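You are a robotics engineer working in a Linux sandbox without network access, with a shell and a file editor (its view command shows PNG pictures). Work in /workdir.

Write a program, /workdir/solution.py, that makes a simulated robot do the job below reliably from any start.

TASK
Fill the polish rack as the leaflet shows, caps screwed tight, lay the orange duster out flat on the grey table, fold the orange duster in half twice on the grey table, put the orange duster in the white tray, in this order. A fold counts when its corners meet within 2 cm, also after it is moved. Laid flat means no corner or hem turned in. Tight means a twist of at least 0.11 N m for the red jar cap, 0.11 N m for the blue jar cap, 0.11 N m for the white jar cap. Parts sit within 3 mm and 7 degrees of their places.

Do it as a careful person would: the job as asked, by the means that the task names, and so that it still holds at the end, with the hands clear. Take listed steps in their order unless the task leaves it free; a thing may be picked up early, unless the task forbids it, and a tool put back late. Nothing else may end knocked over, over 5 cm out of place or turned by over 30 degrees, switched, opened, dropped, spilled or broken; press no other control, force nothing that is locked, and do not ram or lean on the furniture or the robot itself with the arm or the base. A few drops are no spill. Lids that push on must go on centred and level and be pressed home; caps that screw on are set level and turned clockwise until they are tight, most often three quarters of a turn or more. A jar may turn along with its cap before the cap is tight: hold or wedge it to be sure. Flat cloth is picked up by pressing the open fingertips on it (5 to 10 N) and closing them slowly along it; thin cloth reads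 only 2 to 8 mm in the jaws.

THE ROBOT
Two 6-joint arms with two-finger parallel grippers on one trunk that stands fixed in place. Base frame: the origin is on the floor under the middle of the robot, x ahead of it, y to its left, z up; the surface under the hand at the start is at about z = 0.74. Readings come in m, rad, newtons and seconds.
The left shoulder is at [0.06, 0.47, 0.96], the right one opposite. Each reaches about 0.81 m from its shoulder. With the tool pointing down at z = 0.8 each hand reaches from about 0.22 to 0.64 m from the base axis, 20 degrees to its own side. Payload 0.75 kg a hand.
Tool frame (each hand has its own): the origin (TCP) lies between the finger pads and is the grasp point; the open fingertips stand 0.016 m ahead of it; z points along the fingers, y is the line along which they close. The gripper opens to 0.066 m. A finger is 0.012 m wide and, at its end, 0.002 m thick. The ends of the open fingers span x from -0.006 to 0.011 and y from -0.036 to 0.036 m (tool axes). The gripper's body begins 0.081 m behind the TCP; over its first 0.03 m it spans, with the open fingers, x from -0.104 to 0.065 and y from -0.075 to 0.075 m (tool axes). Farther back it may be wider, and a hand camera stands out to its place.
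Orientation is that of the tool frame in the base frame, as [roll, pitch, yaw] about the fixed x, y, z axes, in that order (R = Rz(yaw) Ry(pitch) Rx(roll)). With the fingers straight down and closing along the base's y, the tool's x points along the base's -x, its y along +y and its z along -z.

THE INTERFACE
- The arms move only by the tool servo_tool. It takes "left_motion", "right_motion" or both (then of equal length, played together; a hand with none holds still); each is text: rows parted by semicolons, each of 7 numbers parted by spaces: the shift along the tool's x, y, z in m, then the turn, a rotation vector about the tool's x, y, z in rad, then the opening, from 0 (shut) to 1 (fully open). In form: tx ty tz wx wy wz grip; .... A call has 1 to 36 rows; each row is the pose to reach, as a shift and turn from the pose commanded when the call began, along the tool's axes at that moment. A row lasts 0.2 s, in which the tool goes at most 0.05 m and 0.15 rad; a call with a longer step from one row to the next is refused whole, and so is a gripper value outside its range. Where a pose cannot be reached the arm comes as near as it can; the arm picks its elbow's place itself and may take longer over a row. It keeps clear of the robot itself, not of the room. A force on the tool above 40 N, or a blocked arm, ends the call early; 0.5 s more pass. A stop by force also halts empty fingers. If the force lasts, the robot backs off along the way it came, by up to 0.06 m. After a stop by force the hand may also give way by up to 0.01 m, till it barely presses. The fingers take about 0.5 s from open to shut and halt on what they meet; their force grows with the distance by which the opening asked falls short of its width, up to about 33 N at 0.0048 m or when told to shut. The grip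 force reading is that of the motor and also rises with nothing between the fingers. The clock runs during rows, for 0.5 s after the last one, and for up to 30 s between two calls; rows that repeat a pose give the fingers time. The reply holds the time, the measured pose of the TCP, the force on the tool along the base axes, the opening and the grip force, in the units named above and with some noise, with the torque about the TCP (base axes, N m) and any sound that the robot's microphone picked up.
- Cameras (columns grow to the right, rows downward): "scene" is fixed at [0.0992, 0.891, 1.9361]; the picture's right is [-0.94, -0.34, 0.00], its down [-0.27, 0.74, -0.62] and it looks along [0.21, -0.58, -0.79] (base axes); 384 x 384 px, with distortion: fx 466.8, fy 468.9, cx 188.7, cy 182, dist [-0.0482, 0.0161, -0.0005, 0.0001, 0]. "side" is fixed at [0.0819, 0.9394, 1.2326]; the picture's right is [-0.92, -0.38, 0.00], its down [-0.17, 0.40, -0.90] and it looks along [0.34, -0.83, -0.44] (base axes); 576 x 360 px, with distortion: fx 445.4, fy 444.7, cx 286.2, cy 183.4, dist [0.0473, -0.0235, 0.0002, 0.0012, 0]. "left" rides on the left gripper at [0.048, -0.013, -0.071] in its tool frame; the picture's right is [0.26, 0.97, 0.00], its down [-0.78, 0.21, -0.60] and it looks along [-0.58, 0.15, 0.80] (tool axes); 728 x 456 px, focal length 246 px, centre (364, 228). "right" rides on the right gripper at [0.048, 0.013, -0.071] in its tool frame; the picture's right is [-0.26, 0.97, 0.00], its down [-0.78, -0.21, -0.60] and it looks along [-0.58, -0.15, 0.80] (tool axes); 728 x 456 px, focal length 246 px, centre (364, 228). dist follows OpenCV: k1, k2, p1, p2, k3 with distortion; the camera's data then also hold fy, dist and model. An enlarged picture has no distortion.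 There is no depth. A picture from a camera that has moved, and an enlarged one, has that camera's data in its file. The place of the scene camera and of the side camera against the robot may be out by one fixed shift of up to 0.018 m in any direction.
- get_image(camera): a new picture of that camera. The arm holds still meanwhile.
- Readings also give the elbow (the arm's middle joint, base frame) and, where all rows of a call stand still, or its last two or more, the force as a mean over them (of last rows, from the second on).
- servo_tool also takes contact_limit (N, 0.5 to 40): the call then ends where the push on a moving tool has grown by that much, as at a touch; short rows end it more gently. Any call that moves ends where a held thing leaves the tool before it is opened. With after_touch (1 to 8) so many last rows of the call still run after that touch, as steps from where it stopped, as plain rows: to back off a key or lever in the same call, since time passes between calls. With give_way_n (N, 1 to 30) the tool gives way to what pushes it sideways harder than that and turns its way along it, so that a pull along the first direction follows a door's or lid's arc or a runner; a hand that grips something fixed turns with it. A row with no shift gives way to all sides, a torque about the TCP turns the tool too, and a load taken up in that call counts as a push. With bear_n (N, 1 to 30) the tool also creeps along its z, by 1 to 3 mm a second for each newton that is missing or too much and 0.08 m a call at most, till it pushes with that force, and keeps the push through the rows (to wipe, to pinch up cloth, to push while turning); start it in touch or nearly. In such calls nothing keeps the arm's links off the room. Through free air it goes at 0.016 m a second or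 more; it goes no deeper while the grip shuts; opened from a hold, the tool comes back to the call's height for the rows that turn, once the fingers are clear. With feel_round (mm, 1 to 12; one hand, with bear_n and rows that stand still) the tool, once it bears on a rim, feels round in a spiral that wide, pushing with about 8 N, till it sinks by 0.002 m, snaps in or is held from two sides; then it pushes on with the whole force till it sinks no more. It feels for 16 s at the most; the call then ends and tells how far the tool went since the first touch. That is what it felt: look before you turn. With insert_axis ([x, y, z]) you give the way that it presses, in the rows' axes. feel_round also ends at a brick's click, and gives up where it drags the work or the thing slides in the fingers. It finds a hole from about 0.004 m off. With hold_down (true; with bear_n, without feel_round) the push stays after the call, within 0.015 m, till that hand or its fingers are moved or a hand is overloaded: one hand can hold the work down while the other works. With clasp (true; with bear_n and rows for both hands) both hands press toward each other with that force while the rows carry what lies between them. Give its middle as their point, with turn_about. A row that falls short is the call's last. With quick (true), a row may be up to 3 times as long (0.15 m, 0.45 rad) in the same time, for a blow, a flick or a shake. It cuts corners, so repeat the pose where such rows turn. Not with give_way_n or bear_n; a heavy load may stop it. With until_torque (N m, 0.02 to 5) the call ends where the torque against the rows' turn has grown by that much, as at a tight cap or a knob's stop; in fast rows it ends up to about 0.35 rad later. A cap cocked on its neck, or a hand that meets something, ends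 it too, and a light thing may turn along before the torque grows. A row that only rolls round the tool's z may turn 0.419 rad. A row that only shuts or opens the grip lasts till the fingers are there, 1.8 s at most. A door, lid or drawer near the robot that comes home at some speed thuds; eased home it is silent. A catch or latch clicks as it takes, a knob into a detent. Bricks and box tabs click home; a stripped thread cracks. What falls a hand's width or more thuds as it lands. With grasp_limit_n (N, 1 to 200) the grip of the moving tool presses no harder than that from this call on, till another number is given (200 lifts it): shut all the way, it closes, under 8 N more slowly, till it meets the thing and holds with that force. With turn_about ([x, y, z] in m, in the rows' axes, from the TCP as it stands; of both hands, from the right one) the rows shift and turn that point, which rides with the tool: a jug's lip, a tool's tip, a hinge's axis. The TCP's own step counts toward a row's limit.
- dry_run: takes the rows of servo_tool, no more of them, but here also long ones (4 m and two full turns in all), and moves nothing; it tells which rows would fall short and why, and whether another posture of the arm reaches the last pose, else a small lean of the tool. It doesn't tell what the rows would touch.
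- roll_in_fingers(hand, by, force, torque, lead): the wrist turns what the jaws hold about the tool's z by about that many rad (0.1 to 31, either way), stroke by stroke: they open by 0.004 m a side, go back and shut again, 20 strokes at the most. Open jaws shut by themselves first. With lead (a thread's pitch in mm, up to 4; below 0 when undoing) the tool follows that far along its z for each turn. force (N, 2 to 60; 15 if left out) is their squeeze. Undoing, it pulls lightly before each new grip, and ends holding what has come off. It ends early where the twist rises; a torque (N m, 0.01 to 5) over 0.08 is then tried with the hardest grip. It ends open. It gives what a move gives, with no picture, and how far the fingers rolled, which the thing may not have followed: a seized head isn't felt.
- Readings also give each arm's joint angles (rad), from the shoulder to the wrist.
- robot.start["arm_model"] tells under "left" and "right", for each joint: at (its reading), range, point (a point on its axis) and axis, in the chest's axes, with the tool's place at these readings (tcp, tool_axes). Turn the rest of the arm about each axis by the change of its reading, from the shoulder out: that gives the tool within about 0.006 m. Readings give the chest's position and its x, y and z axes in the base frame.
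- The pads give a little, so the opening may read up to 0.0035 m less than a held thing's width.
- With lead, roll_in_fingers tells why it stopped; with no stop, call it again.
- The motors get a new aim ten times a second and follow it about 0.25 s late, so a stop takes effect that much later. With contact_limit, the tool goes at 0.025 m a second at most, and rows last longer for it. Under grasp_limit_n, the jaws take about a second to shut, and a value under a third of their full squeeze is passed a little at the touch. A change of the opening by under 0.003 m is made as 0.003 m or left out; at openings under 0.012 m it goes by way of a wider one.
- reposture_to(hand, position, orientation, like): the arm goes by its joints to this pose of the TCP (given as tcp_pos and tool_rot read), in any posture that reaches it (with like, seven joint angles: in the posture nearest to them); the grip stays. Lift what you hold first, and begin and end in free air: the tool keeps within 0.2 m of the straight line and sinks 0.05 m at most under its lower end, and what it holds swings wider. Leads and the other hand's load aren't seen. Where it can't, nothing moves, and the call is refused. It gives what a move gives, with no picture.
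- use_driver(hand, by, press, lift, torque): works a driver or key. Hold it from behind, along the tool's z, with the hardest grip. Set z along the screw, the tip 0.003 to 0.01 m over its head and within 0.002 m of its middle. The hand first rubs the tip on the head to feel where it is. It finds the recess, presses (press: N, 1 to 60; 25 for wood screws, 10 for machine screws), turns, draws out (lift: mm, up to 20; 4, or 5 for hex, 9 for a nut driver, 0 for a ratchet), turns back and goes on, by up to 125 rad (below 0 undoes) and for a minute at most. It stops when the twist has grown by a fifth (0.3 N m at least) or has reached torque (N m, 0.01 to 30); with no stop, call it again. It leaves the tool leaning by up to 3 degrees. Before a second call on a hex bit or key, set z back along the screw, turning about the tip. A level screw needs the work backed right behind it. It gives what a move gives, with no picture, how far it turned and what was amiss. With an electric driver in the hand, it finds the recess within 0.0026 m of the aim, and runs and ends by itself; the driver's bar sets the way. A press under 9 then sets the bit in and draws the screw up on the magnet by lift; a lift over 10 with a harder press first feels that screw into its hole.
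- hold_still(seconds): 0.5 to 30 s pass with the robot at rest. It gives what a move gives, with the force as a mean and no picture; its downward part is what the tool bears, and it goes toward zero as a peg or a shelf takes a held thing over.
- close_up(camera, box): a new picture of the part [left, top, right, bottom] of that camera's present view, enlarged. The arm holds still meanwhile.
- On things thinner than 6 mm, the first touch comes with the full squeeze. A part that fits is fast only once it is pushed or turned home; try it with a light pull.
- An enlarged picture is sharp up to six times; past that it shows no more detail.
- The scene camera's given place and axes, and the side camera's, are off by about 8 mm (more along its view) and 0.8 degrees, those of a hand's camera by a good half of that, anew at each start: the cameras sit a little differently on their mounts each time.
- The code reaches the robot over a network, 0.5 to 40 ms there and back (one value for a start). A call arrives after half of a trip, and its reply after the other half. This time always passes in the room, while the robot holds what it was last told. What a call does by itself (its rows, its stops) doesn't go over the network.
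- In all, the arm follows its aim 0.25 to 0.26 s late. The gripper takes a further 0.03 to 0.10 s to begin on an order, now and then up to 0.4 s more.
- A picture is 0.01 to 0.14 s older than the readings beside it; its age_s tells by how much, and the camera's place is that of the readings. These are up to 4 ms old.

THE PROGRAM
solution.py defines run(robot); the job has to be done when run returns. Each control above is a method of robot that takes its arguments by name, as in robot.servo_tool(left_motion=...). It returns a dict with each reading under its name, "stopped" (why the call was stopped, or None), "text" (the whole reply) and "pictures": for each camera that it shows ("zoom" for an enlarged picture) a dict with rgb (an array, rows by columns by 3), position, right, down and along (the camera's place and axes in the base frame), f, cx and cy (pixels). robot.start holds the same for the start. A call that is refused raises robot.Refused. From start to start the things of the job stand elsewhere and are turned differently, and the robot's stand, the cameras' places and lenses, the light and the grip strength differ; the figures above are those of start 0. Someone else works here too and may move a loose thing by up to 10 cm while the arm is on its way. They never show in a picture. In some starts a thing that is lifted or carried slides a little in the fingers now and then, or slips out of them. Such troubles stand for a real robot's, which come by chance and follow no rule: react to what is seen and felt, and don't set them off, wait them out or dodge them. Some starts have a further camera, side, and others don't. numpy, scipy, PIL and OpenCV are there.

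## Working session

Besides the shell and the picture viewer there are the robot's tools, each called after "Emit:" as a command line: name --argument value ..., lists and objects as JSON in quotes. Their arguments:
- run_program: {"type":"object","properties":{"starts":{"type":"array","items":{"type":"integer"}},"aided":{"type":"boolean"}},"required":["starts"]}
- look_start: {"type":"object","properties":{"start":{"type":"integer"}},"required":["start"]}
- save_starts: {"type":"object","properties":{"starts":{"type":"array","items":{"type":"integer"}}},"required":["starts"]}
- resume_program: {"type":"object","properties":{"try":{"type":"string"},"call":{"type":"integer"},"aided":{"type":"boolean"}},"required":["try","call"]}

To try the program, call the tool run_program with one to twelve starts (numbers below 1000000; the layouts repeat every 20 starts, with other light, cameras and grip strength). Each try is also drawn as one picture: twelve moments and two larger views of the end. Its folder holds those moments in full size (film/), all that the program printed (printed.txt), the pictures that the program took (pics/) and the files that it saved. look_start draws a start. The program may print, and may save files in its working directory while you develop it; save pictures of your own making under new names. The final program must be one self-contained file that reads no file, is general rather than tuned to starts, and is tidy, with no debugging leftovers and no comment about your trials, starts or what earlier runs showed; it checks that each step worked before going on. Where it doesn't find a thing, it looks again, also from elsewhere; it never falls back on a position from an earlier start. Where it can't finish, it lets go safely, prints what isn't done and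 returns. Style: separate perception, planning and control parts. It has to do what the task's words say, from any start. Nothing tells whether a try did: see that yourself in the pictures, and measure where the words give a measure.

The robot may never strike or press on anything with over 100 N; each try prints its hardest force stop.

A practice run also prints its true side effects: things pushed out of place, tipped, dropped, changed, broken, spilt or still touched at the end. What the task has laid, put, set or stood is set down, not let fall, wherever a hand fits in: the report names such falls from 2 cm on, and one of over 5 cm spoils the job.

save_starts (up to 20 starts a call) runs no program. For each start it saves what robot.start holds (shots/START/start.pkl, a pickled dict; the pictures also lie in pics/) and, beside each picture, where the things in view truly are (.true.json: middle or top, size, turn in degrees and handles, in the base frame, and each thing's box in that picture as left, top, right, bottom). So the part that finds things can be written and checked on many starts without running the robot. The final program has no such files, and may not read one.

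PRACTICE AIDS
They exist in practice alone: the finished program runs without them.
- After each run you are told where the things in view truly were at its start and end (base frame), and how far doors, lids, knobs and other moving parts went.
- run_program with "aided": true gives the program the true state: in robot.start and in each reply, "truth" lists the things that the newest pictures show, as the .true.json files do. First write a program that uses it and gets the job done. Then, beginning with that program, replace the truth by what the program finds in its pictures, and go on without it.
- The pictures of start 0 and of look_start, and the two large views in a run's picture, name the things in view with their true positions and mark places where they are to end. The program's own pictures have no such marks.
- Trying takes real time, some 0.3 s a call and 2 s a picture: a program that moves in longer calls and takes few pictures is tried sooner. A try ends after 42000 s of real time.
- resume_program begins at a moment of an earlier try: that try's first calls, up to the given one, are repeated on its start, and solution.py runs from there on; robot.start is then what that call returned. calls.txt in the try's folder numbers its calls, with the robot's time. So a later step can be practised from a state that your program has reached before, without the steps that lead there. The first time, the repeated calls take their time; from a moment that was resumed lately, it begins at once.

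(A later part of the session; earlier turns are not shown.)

```bash
cd /workdir && cat exp/cl.py exp/cl2.py exp/cl3.py exp/x5.py; cat dev/harness.py dev/ds.py dev/hx.py; cat exp/r1.py; cat build.py
```

```text
def leaning(arm,tip,yaw,lean=0,toward=None):
    """tool pose with its fingertips at tip"""
    for l in np.arange(lean,1.25,.03):
        R=downward(yaw,l,arm.bearing_to(tip) if toward is None else toward); T=pose(R,np.array(tip)-FINGERTIP*R[:,2])
        if arm.reaches(T): return T
    raise Setback('unreachable %s %s'%(arm.side,tip))
def tip_of(T): return apply(T,[0,0,FINGERTIP])
def near_yaw(arm,p,yaw): return arm.bearing_to(p)+wrap(yaw-arm.bearing_to(p),np.pi)
def pinch_pose(arm,p,closing,dev=.8):
    best=[]
    for d in np.linspace(-dev,dev,13):
        yaw=near_yaw(arm,p,bearing(closing)-np.pi/2+d)
        try: T=leaning(arm,p,yaw,0,yaw)
        except Setback: continue
        l=angle_between(T[:3,2],-Z)
        if l<.85: best.append((abs(d)+.8*l,T))
    if not best: raise Setback('no pinch')
    return min(best,key=lambda o:o[0])[1]
def yaw_of(T):
    ax=np.cross(T[:3,2],-Z); R=rot(unit(ax)*angle_between(T[:3,2],-Z))@T[:3,:3]; return bearing(-R[:,0])
def survey(body,pts,both=True):
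    views=[]; pts=np.array(pts)
    for k in range(4):
        arm=body.arms[::-1][k%2]; other=body.arms[arm is body.left]
        G={arm:vantage(arm,pts)}
        if norm(other.tool[:3,3]-G[arm][:3,3])<.35: G[other]=parking(other)
        body.move(G,grip=1); views.append(body.look(arm)); sp=Spread(views)
        pts=sp.outline[::20] if k==0 or not len(sp.unseen) else np.vstack([sp.unseen[::3],sp.outline[::100]])
        if not len(sp.unseen) and k>0: break
    chart_png(views,sp); say('survey',len(views),'area %.2f'%(sp.area/SIDE**2),'unseen',len(sp.unseen),[(*mm(sp.at(i)[:2]).astype(int).tolist(),round(l,2)) for i,l in zip(*sp.tips())],'\n      truth',cloth_truth())
    return sp
def zone(x,y,a=.16,b=.14): r=rectangle(x,y,2*a,2*b,TABLE); return np.vstack([r,along_outline(r,.06)[0]])
def state(body,tag,arms): say(tag,[(a.side[0],mm(tip_of(a.tool)),mm(a.opening),a.force) for a in arms])
def close_look(body,arms): [body.look(a,apply(a.tool,[0,0,.01]),.04) for a in arms]
def pinch(body,G,width=.04,force=7,rows=10,look=1):
    arms=list(G); g=width/FULL_OPENING
    body.move({a:shifted(G[a],.08*Z) for a in G},grip=g)
    body.move({a:shifted(G[a],.025*Z) for a in G},speed=.1)
    body.move({a:shifted(G[a],.004*Z) for a in G},speed=.05)
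    body.servo({a:[[0,0,0,0,0,0,g]]*4 for a in G},bear_n=force); state(body,' borne',arms)
    if look>1: close_look(body,arms)
    r=body.servo({a:[[0,0,0,0,0,0,x] for x in [*np.linspace(g,0,rows+1)[1:],0,0]] for a in G},bear_n=force)
    if r['stopped']: body.set_grip(arms,0,4)
    state(body,' shut',arms)
    body.move({a:shifted(a.tool,.04*Z) for a in G},speed=.08); state(body,' lifted',arms)
    if look: close_look(body,arms)
def release(body,arms,away):
    body.set_grip(arms,.03); body.follow({a:[shifted(a.tool,away+.01*Z),shifted(a.tool,away+.09*Z)] for a in arms},speed=.12)
def hem_options(sp):
    idx,like=sp.tips(); n=len(sp.outline); out=[]
    for k,i in enumerate(idx):
        for s in (1,-1):
            for m in range(1,len(idx)):
                kk=(k+s*m)%len(idx); steps=(s*(idx[kk]-i))%n
                if .19<steps*STEP<.31 and norm(sp.at(i)-sp.at(idx[kk]))>.13: out.append((like[k]*like[kk]*.8**(m-1),i,s,steps,True))
            steps=20
            while steps<130:
                P=sp.at(i+s*np.arange(steps+1)); e=unit(P[-1]-P[0])
                if np.abs(np.cross(P-P[0],e)[:,2]).max()>.008: break
                steps+=2
            if steps*STEP>.12: out.append((like[k]*steps*STEP/SIDE*.6,i,s,steps-4,False))
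    return sorted(out,key=lambda o:-o[0])
def two_hand(body,pts,inwards,gap2,ymid,x0,x1,h0):
    flip=pts[0][1]<pts[1][1]; order=[1,0] if flip else [0,1]
    P={a:pts[k] for a,k in zip(body.arms,order)}
    G={a:pinch_pose(a,at_height(pts[k],TABLE+.003),inwards[k]) for a,k in zip(body.arms,order)}
    pinch(body,G,look=2)
    L,R=body.arms; span=tip_of(L.tool)-tip_of(R.tool); gap=norm(span); gap2=max(gap,gap2); turn=wrap(np.pi/2-bearing(span)); mid=(tip_of(L.tool)+tip_of(R.tool))/2
    yaws={a:yaw_of(a.tool) for a in P}; yc=ymid+(-1 if flip else 1)*(SIDE-.04-gap2)/2
    twist={a:wrap(-yaws[a]+np.pi/2-turn,np.pi)+turn for a in P}
    def at(c,s=1): return {a:leaning(a,c-a.sense*(gap+s*(gap2-gap))/2*heading(np.pi/2-(1-s)*turn),yaws[a]+s*twist[a]) for a in P}
    top=np.array([x0,yc,TABLE+h0])
    W=[at(at_height(mid+(top-mid)*s**2,mid[2]+(top[2]-mid[2])*np.sin(s*np.pi/2)),s) for s in np.linspace(0,1,6)[1:]]
    body.follow({a:[w[a] for w in W] for a in P},speed=.15,rest=3); snap(body,'side',[x0,yc,TABLE+.15],.35); state(body,' hung',P)
    W=[at(np.array([x0+(x1-x0)*s,yc,TABLE+.02+(h0-.02)*max(0,1-s/.9)])) for s in np.linspace(0,1,11)[1:]]
    body.follow({a:[w[a] for w in W] for a in P},speed=.12); snap(body,'side',[(x0+x1)/2,yc,TABLE+.05],.25); state(body,' laid',P)
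    release(body,list(P),.02*np.sign(x1-x0)*X)
def spread_step(body,sp,ymid,xn):
    C=hem_options(sp); say('options',[(round(c[0],2),mm(sp.at(c[1])[:2]),c[2],c[3]*2,c[4]) for c in C[:4]])
    _,i,s,steps,full=C[0]; I=[i+s*11,i+s*(steps-11)]
    two_hand(body,[sp.at(k)+.004*sp.inward(k) for k in I],[sp.inward(k) for k in I],.22 if full else 0,ymid,xn+.29,xn,.29 if full else .33)
def from_dish(body,ymid,xn):
    L,R=body.arms
    body.move({R:vantage(R,zone(.42,-.33,.12,.12))}); v=body.look(R); sp=Spread([v],TABLE+.035); chart_png([v],sp,(.22,-.6),(.8,0),TABLE+.035)
    far=sp.outline[np.argmax(norm(sp.outline-sp.centre))]; g=sp.centre+.4*(far-sp.centre); e=unit(far-sp.centre)
    G=pinch_pose(R,at_height(g,TABLE+.022),np.cross(e,Z))
    body.move({R:shifted(G,.09*Z)},grip=.7); body.move({R:G},speed=.06)
    body.set_grip([R],0,4); state(body,'shut',[R]); body.look(R); yaw=yaw_of(R.tool)
    body.follow({R:[leaning(R,at_height(sp.centre,TABLE+.2),yaw),leaning(R,at_height(sp.centre,TABLE+.38),yaw)]})
    body.move({R:leaning(R,[xn,ymid,TABLE+.36],yaw)},rest=2); state(body,'up',[R]); snap(body,'side',[xn,ymid,TABLE+.2],.35)
    body.follow({R:[leaning(R,[xn+dx,ymid,TABLE+h],yaw) for dx,h in ((0,.3),(.06,.22),(.13,.14),(.2,.07),(.27,.04))]},speed=.15)
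    release(body,[R],0*X)
exec(open('/workdir/exp/cl.py').read())
HAND=np.array([[[-.104,-.085,-.14],[.065,.085,-.081]],[[-.06,-.04,-.24],[.05,.04,-.14]],[[-.016,-.055,-.081],[.016,.055,-.03]],[[-.008,-.035,-.03],[.008,.035,.016]]])
HAND_PTS=np.vstack([[lo+(hi-lo)*s for s in itertools.product((0,.25,.5,.75,1),(0,.25,.5,.75,1),(0,1)) if {0,1}&set(s[:2])] for lo,hi in HAND])
def hand_gap(A,B):
    g=[]
    for a,b in ((A,B),(B,A)):
        p=apply(inv(b)@a,HAND_PTS)[:,None]
        g.append(norm(np.maximum(np.maximum(HAND[:,0]-p,p-HAND[:,1]),0)).min())
    return min(g)
def at_tip(tip,R): return pose(R,np.array(tip)-FINGERTIP*R[:,2])
def pinch_options(arm,p,closing,dev=.8,both=True):
    out=[]
    for d in np.linspace(-dev,dev,7) if dev else [0]:
        for half in (0,np.pi):
            yaw=bearing(closing)-np.pi/2+d+half
            off=abs(wrap(yaw-arm.bearing_to(p)))
            if off>2.2: continue
            for l in np.arange(-.6,.85,.1):
                T=at_tip(p,downward(yaw,l))
                if arm.reaches(T,.1) and arm.reaches(shifted(T,.08*Z)): out.append((abs(d)**2+.5*l*l+.1*off,T))
    return sorted(out,key=lambda o:o[0])
def pair(oa,ob,gap=.025):
    for c,A,B in sorted(((a[0]+b[0],a[1],b[1]) for a in oa for b in ob),key=lambda o:o[0]):
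        if hand_gap(A,B)>gap: return A,B
    raise Setback('no pair')
def describe(T): return 'yaw %.0f lean %.0f to %.0f'%(dg(yaw_of(T)),dg(angle_between(T[:3,2],-Z)),dg(bearing(T[:3,2])))
def pinch(body,G,width=.04,force=7,rows=8,look=1):
    arms=list(G); g=width/FULL_OPENING
    body.move({a:shifted(G[a],.06*Z) for a in G},grip=g)
    body.move({a:shifted(G[a],.02*Z) for a in G},speed=.1)
    body.move({a:shifted(G[a],.002*Z) for a in G},speed=.05); state(body,' down',arms)
    body.servo({a:[[0,0,0,0,0,0,g]]*4 for a in G},bear_n=force); state(body,' borne',arms)
    if look>1: close_look(body,arms)
    r=body.servo({a:[[0,0,0,0,0,0,x] for x in [*np.linspace(g,0,rows+1)[1:],0]] for a in G},bear_n=force)
    if r['stopped']: body.set_grip(arms,0,4)
    state(body,' shut',arms)
    body.move({a:shifted(a.tool,.04*Z) for a in G},speed=.08); state(body,' lifted',arms)
    if look: close_look(body,arms)
def carry_pair(body,c,gap,yaws,span=np.pi/2):
    """poses for both hands with tips gap apart about c"""
    L,R=body.arms; O=[]
    for a in body.arms:
        p=c-a.sense*gap/2*heading(span); o=[]
        for l in np.arange(0,1.2,.08):
            for sw in (-.6,-.3,0,.3,.6):
                T=at_tip(p,downward(yaws[a],l,a.bearing_to(p)+sw))
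                if a.reaches(T,.08): o.append((l*l+.1*sw*sw,T))
        O.append(sorted(o,key=lambda o:o[0])[:30])
    return dict(zip(body.arms,pair(*O,gap=.02)))
def two_hand(body,pts,inwards,gap2,ymid,x0,x1,h0):
    flip=pts[0][1]<pts[1][1]; order=[1,0] if flip else [0,1]
    G=dict(zip(body.arms,pair(*[pinch_options(a,at_height(pts[k],TABLE+.003),inwards[k]) for a,k in zip(body.arms,order)])))
    say('pinch',[describe(T) for T in G.values()],mm(hand_gap(*G.values())))
    pinch(body,G,look=2); P=body.arms
    L,R=body.arms; span=tip_of(L.tool)-tip_of(R.tool); gap=norm(span); gap2=max(gap,gap2); turn=wrap(np.pi/2-bearing(span)); mid=(tip_of(L.tool)+tip_of(R.tool))/2
    yaws={a:yaw_of(a.tool) for a in P}; yc=ymid+(-1 if flip else 1)*(SIDE-.04-gap2)/2
    def at(c,s=1): return carry_pair(body,c,gap+min(1,3*s)*(gap2-gap),{a:yaws[a]+s*turn for a in P},np.pi/2-(1-s)*turn)
    top=np.array([x0,yc,TABLE+h0])
    W=[at(at_height(mid+(top-mid)*s**2,mid[2]+(top[2]-mid[2])*np.sin(s*np.pi/2)),s) for s in np.linspace(0,1,6)[1:]]
    say([[describe(T) for T in w.values()] for w in W])
    body.follow({a:[w[a] for w in W] for a in P},speed=.15,rest=3); snap(body,'side',[x0,yc,TABLE+.15],.35); state(body,' hung',P)
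    W=[at(np.array([x0+(x1-x0)*s,yc,TABLE+.02+(h0-.02)*max(0,1-s/.9)])) for s in np.linspace(0,1,11)[1:]]
    body.follow({a:[w[a] for w in W] for a in P},speed=.12); snap(body,'side',[(x0+x1)/2,yc,TABLE+.05],.25); state(body,' laid',P)
    release(body,list(P),.02*np.sign(x1-x0)*X)
exec(open('/workdir/exp/cl2.py').read())
LEANS=np.array(sorted([(a,b,0) for a in np.arange(-15,16)*.08 for b in np.arange(-15,16)*.08],key=lambda v:np.hypot(*v[:2])))
def stance(arm,tip,yaw,lean=np.zeros(3)):
    for l in LEANS+lean:
        T=at_tip(tip,downward(yaw,norm(l),bearing(l)))
        if norm(l)<1.2 and arm.reaches(T,.08) and arm.solve(T)[4]>.35: return T
    raise Setback('unreachable %s %s'%(arm.side,mm(tip)))
def corners_of(sp):
    idx,like=sp.tips(); P=sp.at(idx[np.argsort(-like)[:4]]); c=P.mean(0)
    return [P[np.argmax((P-c)@d)] for d in ([1,1,0],[1,-1,0],[-1,1,0],[-1,-1,0])]
def refine(body,arm,p,z=TABLE+THICKNESS,tol=.025):
    v=body.look(arm,[p],.06); sp=Spread([v],z); idx,like=sp.tips()
    ok=[(norm((sp.at(i)-p)[:2]),i) for i,l in zip(idx,like) if l>.3 and (not len(sp.unseen) or norm(sp.unseen-sp.at(i)).min()>.008)]
    if not ok or min(ok)[0]>tol: say('  no corner',arm.side); return p
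    q=sp.at(min(ok)[1]); say('  corner',arm.side,mm(q-p)); return q
def pinch2(body,G,width=.044,depth=.006,look=1):
    arms=list(G); g=width/FULL_OPENING
    G={a:shifted(T,(TABLE-min(apply(T,[0,s*width/2,FINGERTIP])[2] for s in (-1,1)))*Z) for a,T in G.items()}
    body.move({a:shifted(G[a],.03*Z) for a in G},speed=.1,grip=g)
    body.move({a:shifted(G[a],.012*Z) for a in G},speed=.08)
    body.move({a:shifted(G[a],-depth*Z) for a in G},speed=.05,rest=1,pressing=True); state(body,' down',arms)
    if look>1: close_look(body,arms)
    ws=[*np.arange(width-.008,.012,-.008),0,0]
    r=body.servo({a:[[0,0,0,0,0,0,w/FULL_OPENING] for k,w in enumerate(ws)] for a in G})
    if r['stopped']: body.set_grip(arms,0,2)
    state(body,' shut',arms)

def fold1(body,sp,side=0,inset=.012,short=.018,H=.085,endlean=.4):
    L,R=body.arms; fl,fr,nl,nr=corners_of(sp); c=(fl+fr+nl+nr)/4
    src={L:fl,R:fr}; dst={L:nl,R:nr}
    def plan(): return dict(zip(body.arms,pair(*[pinch_options(a,at_height(src[a]+inset*unit(c-src[a]),TABLE+.002),unit(c-src[a]),.3) for a in body.arms])))
    G=plan(); body.move({a:shifted(G[a],.06*Z) for a in G},grip=1)
    for a in G:
        q=refine(body,a,src[a]); G[a]=shifted(G[a],(q-src[a])*[1,1,0]); src[a]=q
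    say('pinch',[describe(T) for T in G.values()]); pinch2(body,G,look=1)
    u=unit(nl+nr-fl-fr); P0={a:(tip_of(a.tool),yaw_of(a.tool)) for a in G}
    def way(a,ss):
        p0,y0=P0[a]; y1=y0+2*wrap(bearing(u)+np.pi/2-y0,np.pi); p1=at_height(dst[a]-short*u+side*np.cross(u,Z)+.008*unit(sum(dst.values())-2*dst[a]),TABLE+.014)
        return [stance(a,p0+(p1-p0)*s+H*np.sin(np.pi*s**.75)*Z,y0+(y1-y0)*min(1,s/.8),endlean*s*unit(c-dst[a])) for s in ss]
    body.follow({a:way(a,[.05,.15,.3,.45,.6,.7]) for a in G},speed=.12); snap(body,'side',c+.05*Z,.25); state(body,' mid',G)
    for a in G: dst[a]=refine(body,a,dst[a]-.015*u,tol=.04)
    u=unit(np.cross(Z,dst[L]-dst[R]))
    body.follow({a:way(a,[.8,.9]) for a in G},speed=.1)
    body.follow({a:way(a,[1]) for a in G},speed=.06); snap(body,'side',c+.05*Z,.25); state(body,' laid',G); say(mm(dst[L]),mm(dst[R]))
    say([describe(a.tool) for a in G]); body.set_grip(list(G),.02,1)
    body.follow({a:[shifted(a.tool,.02*unit(dst[a]-c)+.015*Z),shifted(a.tool,.03*unit(dst[a]-c)+.08*Z)] for a in G},speed=.12); snap(body,'side',c+.02*Z,.2)
def box_of(sp):
    (x,y),(w,h),a=cv2.minAreaRect(sp.outline[:,:2].astype(np.float32)); a=np.radians(a)
    if w>h: w,h,a=h,w,a+np.pi/2
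    a=wrap(a,np.pi); return np.array([x,y,TABLE]),heading(a),heading(a+np.pi/2),w,h

def edge_at(body,arm,p,u):
    sp=Spread([body.look(arm,[p],.06)],TABLE+.006); P=sp.outline; P=P[np.abs(np.cross(P-p,u)[:,2])<.006]; return P[np.argmin(norm(P-p))]
def withdraw(body,arms,aways):
    W={}
    for a,d in zip(arms,aways):
        p=tip_of(a.tool); l=unit(a.tool[:3,2]*[1,1,0])*angle_between(a.tool[:3,2],-Z)
        W[a]=[stance(a,p+.02*d+.015*Z,yaw_of(a.tool),l),stance(a,p+.03*d+.08*Z,yaw_of(a.tool),l)]
    body.follow(W,speed=.12)
def fold2(body,sp,arm,along=.045,short=.034,H=.1,endz=.02):
    fl,fr,nl,nr=corners_of(sp); c=(fl+fr+nl+nr)/4
    (sn,sf),(dn,df)=((nr,fr),(nl,fl)) if arm is body.right else ((nl,fl),(nr,fr))
    u=unit(dn-sn); e=unit(np.cross(u,Z)); e*=np.sign(e@(sf-sn)); other=body.arms[arm is body.left]
    if along: src,d,inner,width,tilt=sn+along*unit(sf-sn),u,.025,.036,.28
    else: src,d,inner,width,tilt=sn,unit(u+e),.032,.044,.1
    y0=near_yaw(arm,src,bearing(d)-np.pi/2)
    if not along: y0=arm.bearing_to(dn)+wrap(bearing(u)-np.pi/2-arm.bearing_to(dn),np.pi); y0+=wrap(bearing(d)-bearing(u))
    G=stance(arm,at_height(src+(inner-width/2)*d,TABLE+.004),y0,tilt*d); say(describe(G))
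    body.move({other:parking(other),arm:shifted(G,.06*Z)},grip=1)
    q=edge_at(body,arm,src,d) if along else refine(body,arm,src); G=shifted(G,(q-src)*[1,1,0])
    pinch2(body,{arm:G},width=width,depth=.004); p0=tip_of(arm.tool)
    def way(ss):
        e1=unit(df-dn); u1=np.cross(e1,Z); u1*=np.sign(u1@u); y1=y0+2*wrap(bearing(u)-np.pi/2-y0,np.pi)+wrap(bearing(u1)-bearing(u))
        p1=at_height(dn+(along or .008)*e1-short*u1,TABLE+endz)
        return {arm:[stance(arm,p0+(p1-p0)*s+H*(2*np.sqrt(s*(1-s)) if s>.5 else np.sin(np.pi*s))*Z,y0+(y1-y0)*min(1,s/.8),tilt*d*(1-s)-.3*s*u) for s in ss]}
    body.follow(way([.05,.15]),speed=.1); close_look(body,[arm]); state(body,' lifted',[arm])
    body.follow(way([.3,.45,.6]),speed=.12); snap(body,'side',c+.05*Z,.2)
    v=body.look(arm,[dn,df],.04); s2=Spread([v],TABLE+.007); e0=unit(df-dn); P=s2.outline; t=(P-dn)@e0; off=(P-dn)@u
    ok=(t>.02)&(t<norm(df-dn)-.025)&(np.abs(off)<.03)
    if len(s2.unseen): ok&=norm(P[:,None]-s2.unseen).min(1)>.004
    k=np.polyfit(t[ok],off[ok],1); say('edge',ok.sum(),mm(k[1]),dg(k[0])); w=norm(df-dn); dn=dn+k[1]*u; df=df+(k[1]+k[0]*w)*u
    body.follow(way([.7,.8,.9,.96]),speed=.1); body.look(arm,[dn,df],.03); body.follow(way([1]),speed=.06); snap(body,'side',c+.05*Z,.2); state(body,' laid',[arm]); say(describe(arm.tool),mm(dn),mm(df))
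    body.set_grip([arm],.025,1); withdraw(body,[arm],[u]); snap(body,'side',c+.02*Z,.2)

def to_tray(body,sp,tray,tyaw,tilt=.55,width=.06,inset=.016):
    L,arm=body.arms; fl,fr,nl,nr=corners_of(sp); c=(fl+fr+nl+nr)/4; p=(nr+fr)/2; u=unit(np.cross(Z,fr-nr))
    y0=near_yaw(arm,p,bearing(u)-np.pi/2); G=stance(arm,at_height(p+inset*u,TABLE+.02),y0,tilt*u); say(describe(G))
    body.move({L:parking(L),arm:shifted(G,.07*Z)},grip=1); body.look(arm,[p],.08)
    pinch2(body,{arm:G},width=width,depth=.001,look=2); p0=tip_of(arm.tool); snap(body,'side',c+.02*Z,.2)
    body.follow({arm:[stance(arm,p0+.03*Z+.005*u,y0,tilt*u),stance(arm,p0+.09*Z+.03*u,y0,.3*u),stance(arm,p0+.17*Z+.06*u,y0,.1*u)]},speed=.1); state(body,' lifted',[arm]); snap(body,'side',c+.08*Z,.2)
    v=heading(tyaw); y1=y0+wrap(tyaw-bearing(u))
    def at(d,h,l): return stance(arm,at_height(tray+d*v,TABLE+h),y1,l*v)
    body.move({arm:at(.04,.2,.1)},speed=.15,rest=2); snap(body,'scene',tray+.08*Z,.25)
    body.follow({arm:[at(.04,.135,.1),at(.015,.11,.2),at(-.02,.07,.3),at(-.05,.04,.35),at(-.06,.028,.35)]},speed=.08); state(body,' laid',[arm]); say(describe(arm.tool)); body.look(arm,[tray],.1); snap(body,'side',tray,.2)
    body.set_grip([arm],.035,1); p=tip_of(arm.tool)
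    body.follow({arm:[stance(arm,p-.012*v+.03*Z,y1,.3*v),stance(arm,p-.02*v+.12*Z,y1,.3*v)]},speed=.1); body.set_grip([arm],1,1); body.look(arm,[tray],.1); say(cloth_truth()); snap(body,'side',tray,.2)
def offsets(dirn):
    C=np.array(D.truth['orange duster']['own_corners']); C=C[np.argsort(C[:,2])]; a=heading(dirn); 
    C0=np.array(D.truth['orange duster']['own_corners']); d=C0-C0[0]
    say('OFFSETS along',mm(d@a),'across',mm(d@np.cross(a,Z)),'z',mm(d[:,2]),'spread',mm(norm((C0[:,None]-C0)[...,:2]).max()))
exec(open('/workdir/exp/cl3.py').read())
def offsets(dirn):
    C=np.array(D.truth['orange duster']['own_corners']); C=C[np.argsort(C[:,2])]; a=heading(dirn); 
    C0=np.array(D.truth['orange duster']['own_corners']); d=C0-C0[0]
    say('OFFSETS along',mm(d@a),'across',mm(d@np.cross(a,Z)),'z',mm(d[:,2]),'spread',mm(norm((C0[:,None]-C0)[...,:2]).max()))
def carry(body,sp,kind):
    L,arm=body.arms; fl,fr,nl,nr=corners_of(sp); c=(fl+fr+nl+nr)/4; us=unit(np.cross(Z,fr-nr)); offsets(bearing(us))
    if kind=='A': p,u,tilt,width,inset=nr+.22*(fr-nr),us,.55,.06,.016
    if kind=='B': p,u,tilt,width,inset=nr+.5*(nl-nr),unit(fr-nr),.45,.046,.012
    if kind=='C': p,u,tilt,width,inset=nr+.75*(nl-nr),unit(fr-nr),.45,.046,.012
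    if kind in 'DE': p,u,tilt,width,inset=nr+.45*(fr-nr),us,.6,.064,.022
    y0=near_yaw(arm,p,bearing(u)-np.pi/2); G=stance(arm,at_height(p+inset*u,TABLE+.02),y0,tilt*u); say(describe(G))
    body.move({L:parking(L),arm:shifted(G,.07*Z)},grip=1)
    q=edge_at(body,arm,p,u); say(mm(q-p))
    T=shifted(G,(TABLE-min(apply(G,[0,s*width/2,FINGERTIP])[2] for s in (-1,1)))*Z)
    body.move({arm:shifted(T,.03*Z-.005*u)},grip=width/FULL_OPENING); body.move({arm:shifted(T,.001*Z)},speed=.04,rest=1); state(body,' down',[arm]); close_look(body,[arm])
    end=.017 if kind=='D' else .0; ws=[.052,.04,.028,.017]
    for w in ws: body.move({arm:shifted(T,-(width-w)/2*np.sin(tilt)*Z*.8+(width-w)*.25*u)},grip=w/FULL_OPENING,speed=.04,rest=1)
    if not end: body.set_grip([arm],0,1)
    state(body,' shut',[arm]); say(D.reply['right_grasp_force']); close_look(body,[arm]); p0=tip_of(arm.tool)
    body.follow({arm:[stance(arm,p0+.03*Z+.005*u,y0,tilt*u),stance(arm,p0+.09*Z+.03*u,y0,.3*u),stance(arm,p0+.17*Z+.06*u,y0,.1*u)]},speed=.1); state(body,' lifted',[arm]); snap(body,'side',c+.08*Z,.2)
    tray=np.array([.708,-.382,TABLE]); tyaw=np.radians(19); v=heading(tyaw); y1=y0+wrap(tyaw-bearing(u)); tray=tray+np.cross(Z,v)*((p-c)@np.cross(Z,u))
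    def at(d,h,l): return stance(arm,at_height(tray+d*v,TABLE+h),y1,l*v)
    body.move({arm:at(.04,.2,.1)},speed=.15,rest=2)
    body.follow({arm:[at(.04,.135,.1),at(.015,.11,.2),at(-.02,.07,.3),at(-.05,.04,.35),at(-.06,.028,.35)]},speed=.08); state(body,' laid',[arm]); snap(body,'side',tray,.2)
    body.set_grip([arm],.035,1); p=tip_of(arm.tool)
    body.follow({arm:[stance(arm,p-.012*v+.03*Z,y1,.3*v),stance(arm,p-.02*v+.12*Z,y1,.3*v)]},speed=.1); body.set_grip([arm],1,1); snap(body,'side',tray,.2); offsets(bearing(us)+wrap(tyaw-bearing(u)))
def run(robot):
    b=restore(robot,'024_start7','f2'); carry(b.body,b.sp,KIND)
import sys,time,os; sys.path.insert(0,'/workdir/dev')
import hx; hx.G=globals()
np.set_printoptions(precision=1,suppress=True,linewidth=220)
class D: n=0; clock=0; truth={}; t0=time.time(); f=open('out.txt','w'); reply=None; verbose=False; nv=0
def say(*a): print('[%d %.0fs/%.0f]'%(D.n,D.clock,time.time()-D.t0),*a,file=D.f,flush=True)
def mm(x): return np.round(np.asarray(x)*1000,1)
def dg(x): return np.round(np.degrees(x),1)
def diff(A,B): return '%s %s'%(mm(A[:3,3]-B[:3,3]),dg(rotvec(A[:3,:3]@B[:3,:3].T)))
_call=Body.call
def call(s,control,**kw):
    D.n+=1; r=_call(s,control,**kw); D.clock=r.get('clock',D.clock)
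    if 'left_tcp_pos' in r: D.reply=r
    for t in r.get('truth') or []: D.truth[t['name']]=t
    short=[k for k in r if 'short' in k]
    if r.get('stopped') or short or D.verbose: say('  call',control,{k:v for k,v in kw.items() if 'motion' not in k},r.get('stopped'),[(k,r[k]) for k in short])
    return r
Body.call=call
_play=Body.play
def play(s,routes,*a,**k):
    before={arm:(arm.joints.copy(),arm.lag.copy(),D.n) for arm in routes}; r=_play(s,routes,*a,**k)
    with open('moves.txt','a') as f:
        for arm,route in routes.items():
            if not r and not k.get('pressing') and D.n==before[arm][2]+1: print(int(arm.sense),*np.round(np.r_[before[arm][0],before[arm][1],route[-1],arm.joints,arm.lag,k.get('rest',0),len(route)],5),file=f)
    return r
Body.play=play
_look=Body.look
os.makedirs('v',exist_ok=True)
def look(s,*a,**k):
    v=_look(s,*a,**k); v.n=D.n; hx.dump(v,'v/%04d.pkl'%D.n); return v
Body.look=look
def snap(body,cam='scene',at=None,rad=.25):
    """dev picture from a fixed camera"""
    p=D.cams.get(cam) or D.cams['scene']; cam=cam if cam in D.cams else 'scene'
    if at is None: r=body.call('get_image',camera=cam); im=r['pictures'][cam]['rgb']
    else:
        d=np.array(at)-p['position']; z=d@p['along']; c=np.array([p['f']*(d@p['right'])/z+p['cx'],p['f']*(d@p['down'])/z+p['cy']]); q=p['f']*rad/z; H,W=p['rgb'].shape[:2]
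        try: r=body.call('close_up',camera=cam,box=[int(x) for x in (max(0,c[0]-q),max(0,c[1]-q*H/W),min(W,c[0]+q),min(H,c[1]+q*H/W))]); im=r['pictures']['zoom']['rgb']
        except Setback: return
    cv2.imwrite('v/%04d.png'%D.n,im[...,::-1])
def checkpoint(name,obj):
    hx.dump((obj,D.n,D.truth,D.cams),'ck_%s.pkl'%name); say('checkpoint',name,'at call',D.n)
def begin(robot):
    D.cams={k:v for k,v in robot.start['pictures'].items() if k in('scene','side')}
    for t in robot.start.get('truth') or []: D.truth[t['name']]=t
def restore(robot,run,name):
    obj,D.n,D.truth,D.cams=hx.load('/workdir/runs/%s*/ck_%s.pkl'%(run,name)); obj.body.robot=robot
    for a in obj.body.arms: a.friction=getattr(a,'friction',FRICTION); a.reversals=getattr(a,'reversals',np.zeros(6))
    return obj
def watch(name,show,owner=None):
    f=getattr(owner,name) if owner else globals()[name]
    def g(*a,**k):
        try: r=f(*a,**k)
        except Setback as e: say(name,'Setback',e); raise
        say(name,show(r,*a,**k)); return r
    if owner: setattr(owner,name,g)
    else: globals()[name]=g
def cloth_truth():
    d=D.truth.get('orange duster',{}); return (mm(d.get('own_corners',0)).astype(int).tolist(),'top',d.get('top_z'),'open',d.get('lies_open'))
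def chart_png(views,sp=None,lo=(.22,-.3),hi=(.75,.35),z=TABLE+.004,marks=()):
    ch=Chart(lo,hi,z,.001); im=np.zeros(ch.points.shape,np.float32)
    for v in views[::-1]: s=v.sees(ch.points); im[s]=(v.colours(ch.points)/v.white()*170)[s]
    im=np.clip(im,0,255).astype(np.uint8)
    if sp is not None: cv2.polylines(im,[ch.cells(sp.outline).astype(np.int32)],True,(0,255,0))
    for c in D.truth.get('orange duster',{}).get('own_corners',[]): cv2.circle(im,tuple(int(x) for x in ch.cells(c)),3,(0,0,255),-1)
    for c in marks: cv2.circle(im,tuple(int(x) for x in ch.cells(c)),4,(255,0,255),-1)
    cv2.imwrite('v/%04dc.png'%D.n,im.transpose(1,0,2)[::-1,::-1,::-1])
def run(robot):
    import traceback
    try: main(robot)
    except BaseException as e: say('EXC',repr(e)[:300],[(f.name,f.lineno) for f in traceback.extract_tb(e.__traceback__) if f.name not in('g','run','call','play')][-5:])
def part_truth(name):
    return [t for k,t in D.truth.items() if k.split()[0]==name.split()[0] and ('jar' in k or 'block' in k)][0]
def seat_error(p):
    t=part_truth(p.name); r=D.truth['beech polish rack']; c=apply(inv(rack_pose(*r['centre'][:2],np.radians(r['yaw']+90))),t['centre'])
    return mm(c-[POCKET_X,POCKETS[p.pocket],RACK_FLOOR+p.form.size[2]/2]),t['yaw']-r['yaw'],t['tilt'],{k:v for k,v in t.items() if k not in('name','box','centre','size','yaw','tilt','foot_top_z')},r['centre'][:2],r['yaw']
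import sys,glob,time; sys.path.insert(0,'/workdir/dev')
import hx; hx.source(globals())
from mont import mont
mm=lambda x:np.round(np.asarray(x)*1000,1); dg=lambda x:np.round(np.degrees(x),1)
STARTS=['101','102','104','105','106','108','109','117']
def data(s):
    S=hx.load('/workdir/runs/031_start%s/S.pkl'%s); t=S['truth1']; r=t['beech polish rack']
    S['map']=S['rack']@inv(rack_pose(*r['centre'][:2],np.radians(r['yaw']+90))); S['true']={k:apply(S['map'],v['centre']) for k,v in t.items() if 'jar' in k or 'block' in k}
    return S
def overlay(v,sh,F,rad=.03,H=300,floor=0):
    P,_=sh.edges(apply(inv(F),v.eye)); W=apply(F,P); W=W[W[:,2]>floor]; q=v.project(W); c=(q.min(0)+q.max(0))/2; r=np.ptp(q,axis=0).max()*.68; k=H/2/r
    M=np.array([[k,0,H/2-k*(c[0]-.5)],[0,k,H/2-k*(c[1]-.5)]]); im=cv2.warpAffine(v.rgb,M,(H,H),flags=cv2.INTER_CUBIC); im=np.clip(im*230/np.percentile(im,99),0,255).astype(np.uint8)
    for p in (q-c)*k+H/2: cv2.circle(im,tuple(int(round(x)) for x in p),1,(0,255,0),-1)
    return im
# pickling of objects whose classes live in the concatenated source
import pickle,glob,io,numpy as np
G={}
def _new(name): c=G[name]; return c.__new__(c)
class P(pickle.Pickler):
    def reducer_override(s,o):
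        c=type(o)
        if G.get(c.__name__) is c and c.__module__==G['__name__']:
            d={k:v for k,v in o.__dict__.items() if k!='robot'}
            if c.__name__=='View': d['rgb']=d['rgb'].astype(np.float16)
            return _new,(c.__name__,),d,None,None,_set
        return NotImplemented
def _set(o,d):
    if 'rgb' in d: d['rgb']=d['rgb'].astype(np.float32)
    o.__dict__.update(d)
def dump(o,f): P(open(f,'wb')).dump(o)
def load(f): return pickle.load(open(glob.glob(f)[0],'rb'))
def source(g):
    global G
    exec(compile(''.join(open(f).read() for f in sorted(glob.glob('/workdir/src/*.py'))),'src','exec'),g); G=g
    np.set_printoptions(precision=2,suppress=True,linewidth=220)
exec(open('/workdir/exp/rk.py').read())
def main(robot):
    begin(robot); b=Bench(Body(robot)); b.prepare_left(); checkpoint('left',b); w=RackWork(b); w.fill(); checkpoint('rack',w)
    b.prepare_right(); checkpoint('ready',b)
#!/usr/bin/env python
# usage: build.py [exp file] [NAME=value ...]   (no exp file: final build)
import sys,glob
src=''.join(open(f).read() for f in sorted(glob.glob('/workdir/src/*.py'))).rstrip('\n')+'\n'
if len(sys.argv)>1:
    src+='\n'+open('/workdir/dev/harness.py').read()+'\n'+''.join('%s=%r\n'%tuple(a.split('=',1)) for a in sys.argv[2:])+open('/workdir/exp/%s.py'%sys.argv[1]).read()
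open('/workdir/solution.py','w').write(src)
compile(src,'solution.py','exec')
```

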